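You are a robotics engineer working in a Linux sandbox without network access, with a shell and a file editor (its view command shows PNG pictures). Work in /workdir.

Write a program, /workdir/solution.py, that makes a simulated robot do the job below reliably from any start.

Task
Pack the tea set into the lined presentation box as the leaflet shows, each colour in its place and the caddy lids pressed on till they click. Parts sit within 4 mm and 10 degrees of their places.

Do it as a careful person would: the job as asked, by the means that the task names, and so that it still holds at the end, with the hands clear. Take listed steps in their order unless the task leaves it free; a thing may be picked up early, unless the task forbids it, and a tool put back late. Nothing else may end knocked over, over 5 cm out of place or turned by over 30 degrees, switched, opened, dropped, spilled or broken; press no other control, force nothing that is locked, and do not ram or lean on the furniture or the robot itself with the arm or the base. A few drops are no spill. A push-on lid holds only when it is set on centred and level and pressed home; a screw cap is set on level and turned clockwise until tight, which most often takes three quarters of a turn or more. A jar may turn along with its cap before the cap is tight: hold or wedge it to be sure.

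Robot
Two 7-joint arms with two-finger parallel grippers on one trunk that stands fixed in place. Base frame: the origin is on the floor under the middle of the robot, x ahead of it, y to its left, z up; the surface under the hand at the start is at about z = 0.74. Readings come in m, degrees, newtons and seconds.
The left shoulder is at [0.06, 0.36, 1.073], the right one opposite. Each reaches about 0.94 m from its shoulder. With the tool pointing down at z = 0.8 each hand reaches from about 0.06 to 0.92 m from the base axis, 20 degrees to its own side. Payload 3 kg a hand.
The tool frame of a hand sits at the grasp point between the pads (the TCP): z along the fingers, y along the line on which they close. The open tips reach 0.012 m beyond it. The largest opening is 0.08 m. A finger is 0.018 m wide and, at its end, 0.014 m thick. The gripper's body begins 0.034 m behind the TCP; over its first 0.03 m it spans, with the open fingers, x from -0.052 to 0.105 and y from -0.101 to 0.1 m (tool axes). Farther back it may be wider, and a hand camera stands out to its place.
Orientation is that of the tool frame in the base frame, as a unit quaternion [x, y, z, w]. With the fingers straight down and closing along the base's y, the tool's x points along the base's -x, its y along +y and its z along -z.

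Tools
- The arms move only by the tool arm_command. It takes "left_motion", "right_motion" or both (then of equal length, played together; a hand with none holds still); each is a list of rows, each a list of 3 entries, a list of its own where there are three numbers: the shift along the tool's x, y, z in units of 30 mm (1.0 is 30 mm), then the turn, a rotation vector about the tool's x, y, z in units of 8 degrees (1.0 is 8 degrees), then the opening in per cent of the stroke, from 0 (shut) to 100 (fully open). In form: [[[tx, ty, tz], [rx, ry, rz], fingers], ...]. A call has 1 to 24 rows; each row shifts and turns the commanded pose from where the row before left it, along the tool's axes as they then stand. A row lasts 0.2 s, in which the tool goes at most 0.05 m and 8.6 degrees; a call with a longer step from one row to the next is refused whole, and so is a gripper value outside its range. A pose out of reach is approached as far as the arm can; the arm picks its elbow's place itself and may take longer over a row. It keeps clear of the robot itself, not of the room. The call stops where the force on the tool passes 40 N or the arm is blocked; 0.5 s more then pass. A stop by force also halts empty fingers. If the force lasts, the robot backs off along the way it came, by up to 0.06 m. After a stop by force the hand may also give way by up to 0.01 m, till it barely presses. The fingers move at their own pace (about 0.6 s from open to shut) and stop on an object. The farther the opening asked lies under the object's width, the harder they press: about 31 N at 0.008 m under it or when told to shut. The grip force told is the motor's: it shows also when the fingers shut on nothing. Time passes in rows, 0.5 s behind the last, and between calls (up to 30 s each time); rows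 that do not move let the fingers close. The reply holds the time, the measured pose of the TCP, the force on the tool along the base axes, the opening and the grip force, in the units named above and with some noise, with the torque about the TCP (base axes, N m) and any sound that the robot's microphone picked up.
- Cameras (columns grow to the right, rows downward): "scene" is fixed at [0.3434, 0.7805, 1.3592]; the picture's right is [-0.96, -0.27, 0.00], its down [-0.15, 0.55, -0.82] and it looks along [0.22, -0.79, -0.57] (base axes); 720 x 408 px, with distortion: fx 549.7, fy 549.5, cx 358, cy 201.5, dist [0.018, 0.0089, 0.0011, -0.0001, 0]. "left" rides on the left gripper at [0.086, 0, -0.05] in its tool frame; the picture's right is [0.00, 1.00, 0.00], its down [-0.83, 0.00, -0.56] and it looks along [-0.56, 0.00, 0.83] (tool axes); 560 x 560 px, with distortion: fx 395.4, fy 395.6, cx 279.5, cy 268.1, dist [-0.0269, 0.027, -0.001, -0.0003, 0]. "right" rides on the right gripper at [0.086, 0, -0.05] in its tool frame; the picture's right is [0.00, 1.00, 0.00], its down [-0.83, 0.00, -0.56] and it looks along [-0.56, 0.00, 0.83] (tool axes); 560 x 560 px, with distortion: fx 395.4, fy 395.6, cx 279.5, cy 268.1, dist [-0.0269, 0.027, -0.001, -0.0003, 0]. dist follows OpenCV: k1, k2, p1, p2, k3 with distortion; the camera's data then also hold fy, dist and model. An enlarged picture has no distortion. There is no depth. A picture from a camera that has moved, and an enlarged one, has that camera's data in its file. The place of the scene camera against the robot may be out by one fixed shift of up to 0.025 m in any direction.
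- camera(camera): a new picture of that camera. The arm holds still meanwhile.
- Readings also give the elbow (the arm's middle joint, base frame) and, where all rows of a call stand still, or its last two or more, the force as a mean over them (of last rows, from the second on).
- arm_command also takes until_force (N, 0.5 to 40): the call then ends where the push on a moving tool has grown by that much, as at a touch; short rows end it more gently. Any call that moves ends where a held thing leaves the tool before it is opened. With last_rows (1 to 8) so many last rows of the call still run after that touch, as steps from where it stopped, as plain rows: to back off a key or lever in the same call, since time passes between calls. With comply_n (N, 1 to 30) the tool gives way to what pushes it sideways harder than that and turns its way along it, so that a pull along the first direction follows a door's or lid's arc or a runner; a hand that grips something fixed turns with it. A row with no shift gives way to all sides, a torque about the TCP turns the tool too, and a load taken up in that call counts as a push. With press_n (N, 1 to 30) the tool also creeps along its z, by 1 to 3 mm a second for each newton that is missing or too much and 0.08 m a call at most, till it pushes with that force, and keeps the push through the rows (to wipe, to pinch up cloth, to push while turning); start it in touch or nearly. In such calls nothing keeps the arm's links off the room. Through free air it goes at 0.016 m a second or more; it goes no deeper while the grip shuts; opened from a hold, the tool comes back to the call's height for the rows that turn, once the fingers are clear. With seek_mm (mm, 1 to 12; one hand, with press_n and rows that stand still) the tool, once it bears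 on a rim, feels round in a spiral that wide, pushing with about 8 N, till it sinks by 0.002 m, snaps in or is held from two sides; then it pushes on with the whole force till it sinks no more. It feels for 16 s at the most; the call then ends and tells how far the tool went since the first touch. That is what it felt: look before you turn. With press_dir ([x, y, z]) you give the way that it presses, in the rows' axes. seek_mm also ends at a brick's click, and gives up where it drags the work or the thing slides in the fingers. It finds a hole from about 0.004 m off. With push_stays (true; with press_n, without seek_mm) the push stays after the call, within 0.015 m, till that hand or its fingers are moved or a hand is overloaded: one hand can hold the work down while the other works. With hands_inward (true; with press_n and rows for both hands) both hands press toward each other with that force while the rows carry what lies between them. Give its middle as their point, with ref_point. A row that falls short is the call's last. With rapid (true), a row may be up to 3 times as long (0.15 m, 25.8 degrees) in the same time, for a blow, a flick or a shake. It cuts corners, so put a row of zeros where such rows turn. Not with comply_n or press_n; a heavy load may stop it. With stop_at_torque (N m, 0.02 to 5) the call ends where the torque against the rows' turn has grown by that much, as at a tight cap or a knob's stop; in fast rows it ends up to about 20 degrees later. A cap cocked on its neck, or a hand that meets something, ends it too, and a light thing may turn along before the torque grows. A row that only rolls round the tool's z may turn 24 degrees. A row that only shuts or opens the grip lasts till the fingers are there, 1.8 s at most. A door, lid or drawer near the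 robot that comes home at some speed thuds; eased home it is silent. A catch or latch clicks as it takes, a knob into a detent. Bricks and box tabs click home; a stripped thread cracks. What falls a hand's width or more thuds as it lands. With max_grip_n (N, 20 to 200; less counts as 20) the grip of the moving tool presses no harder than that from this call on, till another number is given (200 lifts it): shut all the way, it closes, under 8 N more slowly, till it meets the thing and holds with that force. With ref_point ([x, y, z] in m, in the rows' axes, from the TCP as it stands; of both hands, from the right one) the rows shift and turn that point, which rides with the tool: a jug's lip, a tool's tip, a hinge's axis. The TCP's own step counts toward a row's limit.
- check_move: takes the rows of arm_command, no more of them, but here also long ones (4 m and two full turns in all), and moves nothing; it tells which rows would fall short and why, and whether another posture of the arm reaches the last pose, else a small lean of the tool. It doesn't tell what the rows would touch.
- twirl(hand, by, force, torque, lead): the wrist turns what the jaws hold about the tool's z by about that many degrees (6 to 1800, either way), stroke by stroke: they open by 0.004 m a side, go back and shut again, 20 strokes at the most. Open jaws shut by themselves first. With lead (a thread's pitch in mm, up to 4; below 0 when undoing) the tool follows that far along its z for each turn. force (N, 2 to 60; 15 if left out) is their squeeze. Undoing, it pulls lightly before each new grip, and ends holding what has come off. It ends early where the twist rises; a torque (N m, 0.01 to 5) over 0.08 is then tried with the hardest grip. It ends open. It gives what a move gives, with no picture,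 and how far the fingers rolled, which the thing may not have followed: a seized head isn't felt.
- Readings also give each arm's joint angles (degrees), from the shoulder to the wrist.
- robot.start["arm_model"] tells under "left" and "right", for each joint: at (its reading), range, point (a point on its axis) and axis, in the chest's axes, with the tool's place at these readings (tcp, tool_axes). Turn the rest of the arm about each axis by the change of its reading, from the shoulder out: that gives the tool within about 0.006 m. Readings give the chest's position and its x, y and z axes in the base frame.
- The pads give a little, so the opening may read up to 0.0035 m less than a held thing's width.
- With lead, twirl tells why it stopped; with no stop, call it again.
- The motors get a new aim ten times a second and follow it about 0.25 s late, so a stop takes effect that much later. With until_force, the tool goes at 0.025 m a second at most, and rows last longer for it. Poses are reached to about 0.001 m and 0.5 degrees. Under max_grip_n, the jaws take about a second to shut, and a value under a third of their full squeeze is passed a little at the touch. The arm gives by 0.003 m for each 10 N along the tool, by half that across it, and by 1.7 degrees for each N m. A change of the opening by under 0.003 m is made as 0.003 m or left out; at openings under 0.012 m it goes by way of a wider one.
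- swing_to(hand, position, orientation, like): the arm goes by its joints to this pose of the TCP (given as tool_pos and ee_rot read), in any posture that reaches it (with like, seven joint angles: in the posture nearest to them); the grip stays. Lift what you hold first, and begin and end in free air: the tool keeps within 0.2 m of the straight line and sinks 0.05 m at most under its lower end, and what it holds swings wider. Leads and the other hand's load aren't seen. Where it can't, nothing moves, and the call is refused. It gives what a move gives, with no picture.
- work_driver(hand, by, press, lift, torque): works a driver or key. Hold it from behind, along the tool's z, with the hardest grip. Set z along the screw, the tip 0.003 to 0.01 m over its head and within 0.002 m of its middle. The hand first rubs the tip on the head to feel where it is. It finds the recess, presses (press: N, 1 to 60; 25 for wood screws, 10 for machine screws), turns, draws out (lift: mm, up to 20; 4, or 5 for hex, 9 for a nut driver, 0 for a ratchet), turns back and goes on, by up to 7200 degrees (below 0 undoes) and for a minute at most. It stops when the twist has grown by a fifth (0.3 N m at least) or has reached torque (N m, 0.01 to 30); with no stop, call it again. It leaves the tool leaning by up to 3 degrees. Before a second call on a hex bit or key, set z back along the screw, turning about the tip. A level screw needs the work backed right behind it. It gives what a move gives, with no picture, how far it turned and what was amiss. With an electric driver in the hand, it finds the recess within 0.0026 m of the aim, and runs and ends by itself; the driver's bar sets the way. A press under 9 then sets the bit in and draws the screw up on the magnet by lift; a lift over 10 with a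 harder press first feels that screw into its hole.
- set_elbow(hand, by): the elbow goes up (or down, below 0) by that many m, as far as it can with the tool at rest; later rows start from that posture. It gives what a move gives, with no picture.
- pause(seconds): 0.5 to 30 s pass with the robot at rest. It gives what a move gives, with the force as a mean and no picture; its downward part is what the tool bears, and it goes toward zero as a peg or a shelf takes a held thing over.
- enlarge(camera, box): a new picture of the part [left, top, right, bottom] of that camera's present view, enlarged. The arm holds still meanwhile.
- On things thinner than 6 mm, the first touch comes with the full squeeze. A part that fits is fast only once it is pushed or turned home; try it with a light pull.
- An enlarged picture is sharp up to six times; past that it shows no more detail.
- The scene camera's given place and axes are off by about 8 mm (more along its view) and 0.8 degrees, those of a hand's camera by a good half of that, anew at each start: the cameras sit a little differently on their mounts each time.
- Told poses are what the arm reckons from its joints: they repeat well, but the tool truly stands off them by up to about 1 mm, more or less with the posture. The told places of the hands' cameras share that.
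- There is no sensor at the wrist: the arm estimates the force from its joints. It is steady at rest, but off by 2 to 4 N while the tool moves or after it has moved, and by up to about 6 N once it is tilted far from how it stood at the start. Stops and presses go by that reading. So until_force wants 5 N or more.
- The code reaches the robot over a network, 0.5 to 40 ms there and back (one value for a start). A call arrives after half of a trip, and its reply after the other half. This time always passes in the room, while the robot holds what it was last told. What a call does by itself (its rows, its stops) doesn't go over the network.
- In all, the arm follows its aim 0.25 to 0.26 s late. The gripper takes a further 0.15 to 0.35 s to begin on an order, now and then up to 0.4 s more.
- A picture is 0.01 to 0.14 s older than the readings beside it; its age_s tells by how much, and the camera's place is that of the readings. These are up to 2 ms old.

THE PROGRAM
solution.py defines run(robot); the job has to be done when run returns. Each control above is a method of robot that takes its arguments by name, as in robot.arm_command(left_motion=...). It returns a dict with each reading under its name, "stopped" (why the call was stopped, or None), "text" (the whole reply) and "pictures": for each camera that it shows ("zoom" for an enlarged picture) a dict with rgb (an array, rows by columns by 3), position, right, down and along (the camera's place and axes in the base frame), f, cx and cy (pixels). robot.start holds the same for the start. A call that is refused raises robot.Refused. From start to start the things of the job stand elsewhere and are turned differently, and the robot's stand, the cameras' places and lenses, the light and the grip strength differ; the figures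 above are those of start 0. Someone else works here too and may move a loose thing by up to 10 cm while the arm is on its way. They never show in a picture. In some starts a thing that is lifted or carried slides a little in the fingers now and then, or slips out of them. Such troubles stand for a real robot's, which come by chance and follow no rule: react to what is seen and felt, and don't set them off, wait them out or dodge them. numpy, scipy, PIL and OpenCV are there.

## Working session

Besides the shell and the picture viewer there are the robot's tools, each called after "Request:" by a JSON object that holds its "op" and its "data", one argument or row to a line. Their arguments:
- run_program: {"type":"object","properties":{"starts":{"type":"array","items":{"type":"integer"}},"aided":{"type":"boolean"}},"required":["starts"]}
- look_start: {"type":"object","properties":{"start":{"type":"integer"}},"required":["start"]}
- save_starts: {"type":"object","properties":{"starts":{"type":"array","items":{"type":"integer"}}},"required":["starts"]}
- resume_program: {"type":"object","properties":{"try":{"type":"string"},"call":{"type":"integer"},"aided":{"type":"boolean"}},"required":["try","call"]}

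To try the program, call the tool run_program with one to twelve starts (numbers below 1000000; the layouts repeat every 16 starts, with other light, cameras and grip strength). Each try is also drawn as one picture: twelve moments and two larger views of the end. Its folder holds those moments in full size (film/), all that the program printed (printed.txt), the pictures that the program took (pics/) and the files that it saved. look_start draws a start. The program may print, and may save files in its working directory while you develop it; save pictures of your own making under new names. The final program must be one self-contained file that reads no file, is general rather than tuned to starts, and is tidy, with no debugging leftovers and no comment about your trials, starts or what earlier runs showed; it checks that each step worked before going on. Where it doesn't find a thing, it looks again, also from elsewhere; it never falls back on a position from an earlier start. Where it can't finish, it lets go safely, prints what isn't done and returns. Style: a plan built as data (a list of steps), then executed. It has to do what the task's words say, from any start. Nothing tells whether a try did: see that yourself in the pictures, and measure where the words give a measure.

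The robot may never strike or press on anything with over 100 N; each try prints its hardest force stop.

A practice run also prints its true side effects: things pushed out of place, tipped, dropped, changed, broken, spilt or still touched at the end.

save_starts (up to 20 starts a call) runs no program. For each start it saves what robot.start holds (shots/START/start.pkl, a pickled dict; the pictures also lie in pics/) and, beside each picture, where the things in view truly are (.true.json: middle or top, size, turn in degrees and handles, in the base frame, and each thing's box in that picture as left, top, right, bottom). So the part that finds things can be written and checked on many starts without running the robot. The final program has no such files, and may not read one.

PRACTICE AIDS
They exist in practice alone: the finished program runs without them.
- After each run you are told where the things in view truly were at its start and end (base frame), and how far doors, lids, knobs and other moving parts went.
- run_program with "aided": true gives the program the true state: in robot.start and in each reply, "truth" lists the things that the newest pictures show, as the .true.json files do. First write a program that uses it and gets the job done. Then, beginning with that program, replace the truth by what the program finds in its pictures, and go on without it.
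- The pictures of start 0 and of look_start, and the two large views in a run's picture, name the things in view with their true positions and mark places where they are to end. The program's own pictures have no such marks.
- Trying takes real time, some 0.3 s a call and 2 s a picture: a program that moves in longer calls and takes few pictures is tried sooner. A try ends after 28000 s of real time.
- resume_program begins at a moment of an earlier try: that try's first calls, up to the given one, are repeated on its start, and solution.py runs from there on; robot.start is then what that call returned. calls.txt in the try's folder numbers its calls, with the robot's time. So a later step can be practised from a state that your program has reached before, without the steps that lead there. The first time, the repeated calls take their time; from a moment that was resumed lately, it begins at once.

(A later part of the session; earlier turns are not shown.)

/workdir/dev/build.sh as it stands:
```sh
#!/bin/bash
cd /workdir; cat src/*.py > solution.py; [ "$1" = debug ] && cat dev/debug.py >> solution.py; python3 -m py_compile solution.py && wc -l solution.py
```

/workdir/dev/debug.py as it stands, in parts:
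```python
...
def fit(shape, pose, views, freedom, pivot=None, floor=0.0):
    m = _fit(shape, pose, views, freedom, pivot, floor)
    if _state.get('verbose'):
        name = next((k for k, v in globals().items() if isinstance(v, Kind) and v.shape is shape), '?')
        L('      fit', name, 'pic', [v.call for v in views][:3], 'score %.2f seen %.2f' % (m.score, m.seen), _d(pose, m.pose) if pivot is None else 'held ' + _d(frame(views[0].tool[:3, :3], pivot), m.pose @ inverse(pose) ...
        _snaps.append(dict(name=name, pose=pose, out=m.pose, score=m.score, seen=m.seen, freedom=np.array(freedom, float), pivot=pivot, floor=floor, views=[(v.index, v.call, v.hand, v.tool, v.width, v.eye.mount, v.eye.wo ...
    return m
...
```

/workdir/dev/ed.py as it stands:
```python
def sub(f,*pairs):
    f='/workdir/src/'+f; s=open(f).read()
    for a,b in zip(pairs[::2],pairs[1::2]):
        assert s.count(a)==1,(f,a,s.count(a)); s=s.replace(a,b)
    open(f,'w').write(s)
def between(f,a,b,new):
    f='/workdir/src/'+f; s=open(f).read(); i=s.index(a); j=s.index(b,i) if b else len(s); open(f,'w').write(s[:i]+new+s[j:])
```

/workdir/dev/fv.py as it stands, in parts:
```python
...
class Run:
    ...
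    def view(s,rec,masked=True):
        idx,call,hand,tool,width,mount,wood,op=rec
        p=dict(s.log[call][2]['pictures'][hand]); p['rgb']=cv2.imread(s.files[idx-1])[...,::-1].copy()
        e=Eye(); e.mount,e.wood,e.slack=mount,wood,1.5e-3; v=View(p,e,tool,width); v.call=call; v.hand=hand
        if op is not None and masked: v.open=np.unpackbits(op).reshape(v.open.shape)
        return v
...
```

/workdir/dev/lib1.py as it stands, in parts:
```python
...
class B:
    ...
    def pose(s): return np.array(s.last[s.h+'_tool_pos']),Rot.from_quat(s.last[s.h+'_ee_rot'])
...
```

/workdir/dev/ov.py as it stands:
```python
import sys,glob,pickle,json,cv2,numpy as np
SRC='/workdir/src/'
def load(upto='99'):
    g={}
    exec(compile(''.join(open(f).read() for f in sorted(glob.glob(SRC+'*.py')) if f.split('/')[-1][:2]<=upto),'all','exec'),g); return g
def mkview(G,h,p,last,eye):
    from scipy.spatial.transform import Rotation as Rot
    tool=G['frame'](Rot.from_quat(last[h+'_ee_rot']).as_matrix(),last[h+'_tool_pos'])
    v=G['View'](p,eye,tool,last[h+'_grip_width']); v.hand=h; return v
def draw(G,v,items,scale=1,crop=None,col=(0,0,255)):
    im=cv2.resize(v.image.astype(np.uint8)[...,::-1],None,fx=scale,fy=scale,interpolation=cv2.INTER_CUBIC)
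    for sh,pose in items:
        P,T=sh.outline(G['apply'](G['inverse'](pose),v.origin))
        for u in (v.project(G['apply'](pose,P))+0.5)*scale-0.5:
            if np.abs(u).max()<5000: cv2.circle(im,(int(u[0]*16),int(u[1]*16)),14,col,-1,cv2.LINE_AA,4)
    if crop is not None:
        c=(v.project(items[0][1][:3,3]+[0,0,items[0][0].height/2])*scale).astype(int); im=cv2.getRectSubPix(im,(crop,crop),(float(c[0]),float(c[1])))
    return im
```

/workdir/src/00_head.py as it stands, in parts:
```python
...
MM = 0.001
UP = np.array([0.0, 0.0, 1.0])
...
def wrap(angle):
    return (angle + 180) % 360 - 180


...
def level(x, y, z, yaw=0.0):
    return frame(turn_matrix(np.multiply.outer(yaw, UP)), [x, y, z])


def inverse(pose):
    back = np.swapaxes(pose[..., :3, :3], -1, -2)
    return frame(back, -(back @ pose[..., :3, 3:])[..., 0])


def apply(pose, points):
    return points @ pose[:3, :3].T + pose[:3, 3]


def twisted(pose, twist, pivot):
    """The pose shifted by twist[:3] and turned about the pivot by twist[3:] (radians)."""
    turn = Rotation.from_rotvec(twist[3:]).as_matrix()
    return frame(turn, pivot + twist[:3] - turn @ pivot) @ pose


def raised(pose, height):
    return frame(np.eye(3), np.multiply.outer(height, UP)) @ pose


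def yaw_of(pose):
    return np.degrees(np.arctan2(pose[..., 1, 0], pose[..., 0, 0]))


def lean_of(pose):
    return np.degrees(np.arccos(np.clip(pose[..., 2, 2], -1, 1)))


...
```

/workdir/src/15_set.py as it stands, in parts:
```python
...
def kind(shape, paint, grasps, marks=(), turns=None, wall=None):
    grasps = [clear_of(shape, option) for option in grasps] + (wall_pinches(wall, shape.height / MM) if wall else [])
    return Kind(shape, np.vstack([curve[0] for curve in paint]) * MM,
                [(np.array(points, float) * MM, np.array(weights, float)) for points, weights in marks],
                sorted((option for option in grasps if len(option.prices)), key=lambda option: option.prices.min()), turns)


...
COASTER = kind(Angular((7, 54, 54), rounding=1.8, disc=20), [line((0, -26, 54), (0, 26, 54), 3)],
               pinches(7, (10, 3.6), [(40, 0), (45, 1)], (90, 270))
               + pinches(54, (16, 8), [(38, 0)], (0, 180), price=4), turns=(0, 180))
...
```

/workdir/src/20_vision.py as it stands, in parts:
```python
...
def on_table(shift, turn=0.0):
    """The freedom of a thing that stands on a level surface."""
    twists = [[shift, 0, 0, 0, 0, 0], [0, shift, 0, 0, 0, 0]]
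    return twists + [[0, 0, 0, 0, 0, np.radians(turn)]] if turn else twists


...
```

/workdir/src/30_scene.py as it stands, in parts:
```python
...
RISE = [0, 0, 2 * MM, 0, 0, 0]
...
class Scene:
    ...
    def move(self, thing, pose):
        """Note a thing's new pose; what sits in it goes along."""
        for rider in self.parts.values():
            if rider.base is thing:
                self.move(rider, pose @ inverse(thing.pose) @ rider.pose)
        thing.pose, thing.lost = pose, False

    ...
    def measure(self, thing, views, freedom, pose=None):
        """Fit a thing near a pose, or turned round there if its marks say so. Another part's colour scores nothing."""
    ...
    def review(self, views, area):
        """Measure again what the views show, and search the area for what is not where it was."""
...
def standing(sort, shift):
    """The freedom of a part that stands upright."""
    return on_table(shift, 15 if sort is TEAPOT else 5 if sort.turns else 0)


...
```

```bash
cd /workdir && cat src/20_vision.py
```

```text
# ---------------------------------------------------------------------------
# Pictures
# ---------------------------------------------------------------------------

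OPPONENT = np.array([[1 / 3, 1 / 3, 1 / 3], [1, -1, 0], [0.5, 0.5, -1]]).T


class View:
    """One picture of a hand camera, free of distortion, with the hand's state at that time."""

    def __init__(self, picture, eye, tool, width):
        self.eye, self.tool, self.width = eye, tool, width
        self.lens = np.array([[picture["f"], 0, picture["cx"] - 0.5],
                              [0, picture.get("fy", picture["f"]), picture["cy"] - 0.5], [0, 0, 1]])
        self.size = picture["rgb"].shape[1::-1]
        grid = cv2.initUndistortRectifyMap(self.lens, np.array(picture.get("dist", [0.0] * 5), float),
                                           None, self.lens, self.size, cv2.CV_32FC1)
        smooth = cv2.GaussianBlur(picture["rgb"].astype(np.float32), (0, 0), 0.7)
        self.image = cv2.remap(smooth, *grid, cv2.INTER_CUBIC, borderMode=cv2.BORDER_REPLICATE).clip(0, 255)
        axes = np.array([picture["right"], picture["down"], picture["along"]], float).T
        self.told = frame(Rotation.from_matrix(axes).as_matrix(), picture["position"])
        self.place()

    def place(self):
        """Apply the camera's mounting correction and blank out the fingers."""
        self.pose = self.told @ self.eye.mount
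        self.origin = self.pose[:3, 3]
        self.matrix = self.lens @ inverse(self.pose)[:3]
        self.open = np.zeros(self.size[::-1], np.uint8)
        self.open[4:-4, 4:-4] = 1
        for box in finger_boxes(self.width):
            self.blank(apply(self.tool, corners(box, self.eye.slack)))

    def copy(self):
        twin = copy.copy(self)
        twin.open = self.open.copy()
        return twin

    def blank(self, points):
        """Ignore the part of the picture that these points' hull covers."""
        points = points[(points - self.origin) @ self.pose[:3, 2] > 0.01]
        if len(points):
            cv2.fillConvexPoly(self.open, cv2.convexHull(self.project(points).round().astype(np.int32)), 0)

    def covers(self, pose, span):
        """Whether anything within the span of a pose may be in the picture."""
        depth = (pose[:3, 3] - self.origin) @ self.pose[:3, 2]
        return depth > 0.02 and np.abs(self.project(pose[:3, 3]) / self.size - 0.5).max() < 0.5 + span / depth

    def project(self, points):
        q = points @ self.matrix[:, :3].T + self.matrix[:, 3]
        return q[..., :2] / np.maximum(q[..., 2:], 1e-4)

    def shows(self, pixels):
        u, v = (np.clip(pixels[..., k], 0, self.size[k] - 1).round().astype(int) for k in (0, 1))
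        return self.open[v, u] > 0

    def sample(self, pixels):
        grid = pixels.astype(np.float32).reshape(len(pixels), -1, 2)
        values = cv2.remap(self.image, grid, None, cv2.INTER_LINEAR, borderMode=cv2.BORDER_REPLICATE)
        return values.reshape(*pixels.shape[:-1], 3)

    def flatten(self, chart, height):
        """The picture laid onto a level plane, and where on it the picture is of use."""
        plane = np.array([[0, chart.cell, chart.low[0]], [chart.cell, 0, chart.low[1]], [0, 0, height], [0, 0, 1]])
        warp, size = self.matrix @ plane, chart.shape[::-1]
        flat = cv2.warpPerspective(self.image, warp, size, flags=cv2.INTER_LINEAR | cv2.WARP_INVERSE_MAP)
        seen = cv2.warpPerspective(self.open, warp, size, flags=cv2.INTER_NEAREST | cv2.WARP_INVERSE_MAP)
        rows, columns = np.ogrid[:size[1], :size[0]]
        ahead = warp[2, 0] * columns + warp[2, 1] * rows + warp[2, 2] > 0.03
        return flat, (cv2.erode(seen, np.ones((3, 3))) > 0) & ahead


class Eye:
    """What is known of one hand camera: how it sits on its mount, and how it renders the table."""

    def __init__(self):
        self.mount = np.eye(4)
        self.slack = 8 * MM
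        self.wood = None


class Chart:
    """A grid over a part of the table; rows run along x, columns along y."""

    def __init__(self, low, high, cell):
        self.low, self.cell = np.array(low, float), cell
        self.shape = tuple(int(n) + 1 for n in (np.array(high) - self.low) / cell)

    def places(self, rows, columns):
        return self.low + self.cell * np.stack([rows, columns], -1)


class Edges:
    """How strongly a picture changes across a predicted outline, on either side of it."""
    STEP = 0.5

    def __init__(self, view, points, tangents, reach):
        pixels = view.project(points)
        along = unit(view.project(points + 1e-4 * tangents) - pixels)
        across = along[:, ::-1] * [1, -1]
        keep = view.shows(pixels) & view.shows(pixels + 3 * across) & view.shows(pixels - 3 * across)
        self.view, self.points, self.pixels, self.across = view, points[keep], pixels[keep], across[keep]
        self.middle = int(reach / self.STEP)
        self.offsets = np.arange(-self.middle, self.middle + 1) * self.STEP
        self.strength = np.zeros((0, len(self.offsets)))
        if keep.any():
            steps = np.arange(-self.middle - 1, self.middle + 2) * self.STEP
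            line = self.pixels[:, None] + steps[:, None] * self.across[:, None]
            colours = sum(view.sample(line + k * along[keep, None]) for k in (-1.2, 0, 1.2)) / 3
            self.strength = np.linalg.norm(colours[:, 2:] - colours[:, :-2], axis=2)
            self.strength /= colours.mean((1, 2))[:, None] + 60

    def slopes(self, twists, pivot):
        """Pixels across the outline for a unit of each twist about the pivot."""
        shifts = twists[:, None, :3] + np.cross(twists[:, None, 3:], self.points - pivot)
        return ((self.view.project(self.points + 1e-5 * shifts) - self.pixels) * self.across).sum(2).T / 1e-5

    def support(self, offsets, blur):
        """Total evidence of an edge for each column of trial offsets, which may be out by the blur."""
        index = (offsets / self.STEP + self.middle).round().clip(0, 2 * self.middle).astype(int)
        evidence = self.strength / (self.strength + 0.03 + 0.5 * self.strength.max(1, keepdims=True, initial=0))
        return np.take_along_axis(gaussian_filter1d(evidence, blur / self.STEP), index, 1).sum(0)

    def nearest(self, spread):
        """Offset of the likeliest edge at each point, and the trust in it."""
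        g = self.strength
        peak = np.zeros_like(g)
        peak[:, 1:-1] = g[:, 1:-1] * (g[:, 1:-1] >= g[:, :-2]) * (g[:, 1:-1] > g[:, 2:])
        best = (peak * np.exp(-0.5 * (self.offsets / spread) ** 2)).argmax(1).clip(1, g.shape[1] - 2)
        rows = np.arange(len(g))
        before, at, after = g[rows, best - 1], g[rows, best], g[rows, best + 1]
        fine = np.clip(0.5 * (before - after) / np.minimum(before - 2 * at + after, -1e-9), -1, 1)
        found = peak[rows, best] ** 2
        return self.offsets[best] + self.STEP * fine, found / (found + 0.022 ** 2)


def outlines(shape, pose, views, reach, floor):
    """The edge evidence round a shape's outline in each view that shows some of it."""
    found = []
    for view in views:
        if not view.covers(pose, shape.span):
            continue
        points, tangents = shape.outline(apply(inverse(pose), view.origin))
        points, tangents = apply(pose, points), tangents @ pose[:3, :3].T
        above = points[:, 2] > floor
        pixels = reach * view.lens[0, 0] / np.linalg.norm(view.origin - pose[:3, 3])
        edges = Edges(view, points[above], tangents[above], 4 + min(pixels, 60))
        if len(edges.points) >= 8:
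            edges.share = len(edges.points) / above.sum()
            found.append(edges)
    return found


Match = namedtuple("Match", "pose score seen")


def fit(shape, pose, views, freedom, pivot=None, floor=0.0):
    """Move a shape till its outline lies on the pictures' edges.

    freedom holds the twists by which the pose may be off, each as large as it is likely to get.
    The match tells which share of the outline found an edge, and how many whole outlines were in view.
    """
    freedom = np.array(freedom, float)
    pivot = pose[:3, 3] if pivot is None else pivot
    reach = np.linalg.norm(freedom[:, :3], axis=1).max() + shape.span * np.linalg.norm(freedom[:, 3:], axis=1).max()
    amounts, span, blur = np.zeros(len(freedom)), 1.0, np.inf
    while blur > 0.6:
        groups = outlines(shape, twisted(pose, amounts @ freedom, pivot), views, 1.2 * span * reach, floor)
        if not groups:
            return Match(pose, 0.0, 0.0)
        slopes = [edges.slopes(freedom, pivot) for edges in groups]
        effect = span * np.sqrt((np.vstack(slopes) ** 2).mean(0))
        counts = np.ceil(np.clip(effect / 0.6, 1, (3000 ** (1 / len(freedom)) - 1) / 2)).astype(int)
        steps = np.stack(np.meshgrid(*[np.linspace(-span, span, 2 * n + 1) for n in counts])).reshape(len(freedom), -1)
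        blur = np.linalg.norm(effect / counts) / 3.5
        support = sum(edges.support(slope @ steps, blur) for edges, slope in zip(groups, slopes))
        trials = amounts[:, None] + steps
        amounts, span = trials[:, (support * (1 - 0.04 * (trials ** 2).sum(0))).argmax()], span / 2
    for spread in (2.0, 1.5, 1.0, None):
        moved = twisted(pose, amounts @ freedom, pivot)
        groups = outlines(shape, moved, views, 0, floor)
        if not groups:
            return Match(pose, 0.0, 0.0)
        offsets, trust = np.hstack([edges.nearest(spread or 1.0) for edges in groups])
        if spread is None:
            return Match(moved, float((trust * np.exp(-(offsets / 1.5) ** 4)).mean()), sum(e.share for e in groups))
        slope = np.vstack([edges.slopes(freedom, pivot) for edges in groups])
        amounts = amounts + robust_step(slope, offsets, trust, 0.5 * spread, amounts)


def robust_step(slope, offsets, trust, scale, amounts):
    """Least squares that discounts outliers and holds the amounts near zero where the edges say little."""
    step = np.zeros(slope.shape[1])
    for _ in range(5):
        weight = trust / (1 + ((offsets - slope @ step) / scale) ** 2)
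        step = np.linalg.solve(slope.T @ (slope * weight[:, None]) + 2 * np.eye(len(step)),
                               slope.T @ (weight * offsets) - 2 * amounts)
    return step


def on_table(shift, turn=0.0):
    """The freedom of a thing that stands on a level surface."""
    twists = [[shift, 0, 0, 0, 0, 0], [0, shift, 0, 0, 0, 0]]
    return twists + [[0, 0, 0, 0, 0, np.radians(turn)]] if turn else twists


def edge_field(views, chart, height):
    """Direction (as a doubled angle) and clearness of the edges on which the views agree at this height."""
    total, weights = np.zeros(chart.shape, np.complex64), np.full(chart.shape, 0.25, np.float32)
    for view in views:
        flat, seen = view.flatten(chart, height)
        flat = np.log(flat + 40)
        gx, gy = cv2.Sobel(flat, -1, 0, 1, scale=1 / 8), cv2.Sobel(flat, -1, 1, 0, scale=1 / 8)
        xx, yy, xy = (cv2.transform(product, np.ones((1, 3))) for product in (gx * gx, gy * gy, gx * gy))
        total += seen * (xx - yy + 2j * xy) / (xx + yy + 0.05 ** 2)
        weights += seen
    return total / weights


def propose(shape, field, chart, foot, count, yaws):
    """The poses at which the shape's level edges agree best with an edge field."""
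    points, tangents = shape.plan
    half = int(np.hypot(points[:, 0], points[:, 1]).max() / chart.cell) + 3
    best, turns = np.full(chart.shape, -1, np.float32), np.zeros(chart.shape)
    parts = np.ascontiguousarray(field.real), np.ascontiguousarray(field.imag)
    for yaw in yaws:
        turn = level(0, 0, 0, yaw)
        rows, columns = (apply(turn, points)[:, :2] / chart.cell).round().astype(int).T + half
        direction = -unit(apply(turn, tangents)[:, :2]).dot([1, 1j]) ** 2
        response = 0
        for part, weights in zip(parts, (direction.real, direction.imag)):
            kernel = np.zeros((2 * half + 1,) * 2, np.float32)
            np.add.at(kernel, (rows, columns), weights / len(weights))
            response = response + cv2.filter2D(part, -1, kernel, borderType=cv2.BORDER_CONSTANT)
        turns[response > best] = yaw
        best = np.maximum(best, response)
    rows, columns = np.nonzero((best == cv2.dilate(best, np.ones((11, 11)))) & (best > 0.1))
    order = np.argsort(-best[rows, columns])[:count]
    return [level(*chart.places(rows[k], columns[k]), foot, turns[rows[k], columns[k]]) for k in order]


def calibrate(views, box, pose, height_doubt):
    """Find how one camera sits on its mount, and the box's pose, from the box's edges in several views."""
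    eye = views[0].eye
    sizes = np.diag([8 * MM] * 3 + [0.02] * 3)
    moves = np.diag([0.02, 0.02, height_doubt, 0, 0, 0.1])[[0, 1, 2, 5]]
    amounts = np.r_[np.r_[eye.mount[:3, 3], Rotation.from_matrix(eye.mount[:3, :3]).as_rotvec()] / np.diag(sizes),
                    np.zeros(4)]
    for spread in (8, 6, 4, 3, 2, 1.5, 1, 1):
        moved, slopes, found = twisted(pose, amounts[6:] @ moves, pose[:3, 3]), [], []
        for edges in outlines(box, moved, views, 3 * spread * MM, 0.0):
            axes = edges.view.pose[:3, :3]
            twists = np.hstack([sizes[:, :3] @ axes.T, sizes[:, 3:] @ axes.T])
            slopes.append(np.hstack([-edges.slopes(twists, edges.view.origin), edges.slopes(moves, moved[:3, 3])]))
            found.append(edges.nearest(spread))
        if not found:
            return Match(pose, 0.0, 0.0)
        offsets, trust = np.hstack(found)
        amounts += robust_step(np.vstack(slopes), offsets, trust, 0.4 * spread, amounts)
        eye.mount, eye.slack = twisted(np.eye(4), amounts[:6] @ sizes, np.zeros(3)), 1.5 * MM
        for view in views:
            view.place()
    return fit(box, twisted(pose, amounts[6:] @ moves, pose[:3, 3]), views, on_table(MM, 0.3))


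def colours(view, points):
    """The colours of those points that the view shows."""
    pixels = view.project(points)
    return view.sample(pixels[:, None])[:, 0][view.shows(pixels)]


def tint(views, points):
    """Median colour at these points against the table's: (brightness, redness, yellowness) as log ratios."""
    seen = np.vstack([(colours(view, points) + 8) / (view.eye.wood + 8) for view in views])
    return np.median(np.log(seen) @ OPPONENT, axis=0) if len(seen) else np.full(3, np.nan)
```

```bash
cd /workdir && dev/build.sh debug && cd dev && export OMP_NUM_THREADS=1 OPENBLAS_NUM_THREADS=1 && cat > y5.py <<'E'
from fv import *
R=Run('017_start23'); F=[f for f in R.fits if f['name']=='COASTER' and f['views'][0][1] in (341,334)]
for f in F[::2]:
    V=[R.view(r) for r in f['views']]; out=[]
    for lean in (0,-5,-2.5,2.5,5):
        m=fit(COASTER.shape,f['pose']@twisted(np.eye(4),[0,0,0,0,np.radians(lean),0],7*MM*UP),V,f['freedom'],floor=f['floor'])
        out.append('%.2f@%.1f'%(m.score,(inverse(f['pose'])@m.pose)[0,3]*1e3))
    print(f['views'][0][1],out)
E
python3 y5.py
```

```text
2037 solution.py
334 ['0.71@0.6', '0.45@-1.1', '0.66@2.8', '0.74@-1.7', '0.72@-3.9']
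334 ['0.77@4.1', '0.51@2.7', '0.54@0.4', '0.79@1.8', '0.82@-0.4']
341 ['0.45@3.3', '0.39@2.6', '0.39@0.3', '0.68@2.1', '0.75@-0.3']
341 ['0.62@1.3', '0.39@-0.4', '0.59@3.5', '0.68@-1.2', '0.75@-3.5']
334 ['0.78@0.3', '0.72@4.8', '0.77@2.4', '0.74@-2.0', '0.64@-4.2']
334 ['0.80@1.0', '0.50@2.7', '0.75@3.2', '0.81@-0.9', '0.73@-3.0']
```

```bash
cd /workdir/dev && export OMP_NUM_THREADS=1 OPENBLAS_NUM_THREADS=1 && python3 - <<'E'
from ed import *
between('30_scene.py','''        """Whether the views show a packed part at its seat, or''','''    def review(''','''        """Whether the views show a packed part at its seat; None if they show too little of it."""
        part, seat = self[step.part], self.seat(step)
        start, freedom = level(*seat[:3, 3], yaw_of(part.pose)), standing(part.kind, 3 * MM)
        if part.kind is COASTER:    # the slot holds its foot, but lets it lean
            freedom = on_table(MM, 1) + [np.r_[0, 0, 0, np.radians(6) * start[:3, 1]]]
        match = self.measure(part, views, freedom, start)
        higher = self.measure(part, views, freedom + [RISE], raised(start, 3 * MM))
        match = higher if higher.score > match.score + 0.1 and higher.pose[2, 3] > seat[2, 3] else match
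        if match.seen < 0.2:
            return None
        if match.score < 0.45:
            return False
        self.move(part, match.pose)
        off = inverse(seat) @ match.pose
        middle = apply(off, part.shape.height / 2 * UP)
        turn = min((abs(wrap(yaw_of(off) - turn)) for turn in part.kind.turns or ()), default=0)
        return bool(np.linalg.norm(middle[:2]) < 3.2 * MM and off[2, 3] < 3 * MM and turn < 8)

''')
E
cat > y5.py <<'E'
from fv import *
for run in ('017_start23','017_start24','017_start27','017_start30'):
  R=Run(run); F=[f for f in R.fits if f['name']=='COASTER' and abs(f['pose'][2,3]-.75)<.001 and len(f['freedom'])==3]
  out=[]
  for f in F:
    V=[R.view(r) for r in f['views']]
    m=fit(COASTER.shape,f['pose'],V,on_table(MM,1)+[np.r_[0,0,0,np.radians(6)*f['pose'][:3,1]]],floor=f['floor'])
    off=inverse(f['pose'])@m.pose
    out.append('%d %.2f>%.2f@%.1f/%.0f'%(f['views'][0][1],f['score'],m.score,apply(off,.027*UP)[0]*1e3,lean_of(off)))
  print(out)
E
python3 y5.py; ./build.sh debug
```

```text
['267 0.81>0.81@-0.6/0', '281 0.79>0.79@0.3/0', '295 0.90>0.90@0.4/0', '308 0.82>0.82@0.5/0', '334 0.71>0.71@0.7/0', '334 0.77>0.82@2.2/4', '341 0.45>0.75@1.9/5', '341 0.62>0.67@-0.4/3', '334 0.79>0.78@0.5/0', '334 0.80>0.80@0.8/1', '347 0.53>0.55@-0.5/0', '360 0.85>0.84@0.1/0', '362 0.73>0.73@0.6/0', '362 0.79>0.79@0.2/0', '362 0.74>0.75@0.4/0', '362 0.77>0.76@0.6/1']
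['278 0.84>0.85@0.6/0', '291 0.80>0.84@-0.0/1', '304 0.87>0.87@0.4/0', '317 0.79>0.79@-0.3/0', '343 0.69>0.69@0.3/0', '343 0.77>0.77@0.6/0', '343 0.76>0.76@0.4/0', '343 0.77>0.77@-0.2/0']
['274 0.80>0.80@-0.2/0', '288 0.89>0.90@-0.6/0', '301 0.85>0.85@0.3/0', '314 0.87>0.87@-0.7/0', '341 0.73>0.68@-0.2/0', '341 0.83>0.82@-0.5/1', '341 0.78>0.78@-0.1/1', '341 0.81>0.80@-0.6/0']
['267 0.89>0.89@-0.5/0', '310 0.90>0.90@0.3/1', '323 0.91>0.92@-0.4/0', '338 0.93>0.93@-0.5/0', '366 0.82>0.82@-0.8/0', '366 0.86>0.86@-0.8/0', '366 0.82>0.82@0.5/1', '366 0.84>0.83@-0.4/0']
2037 solution.py
```

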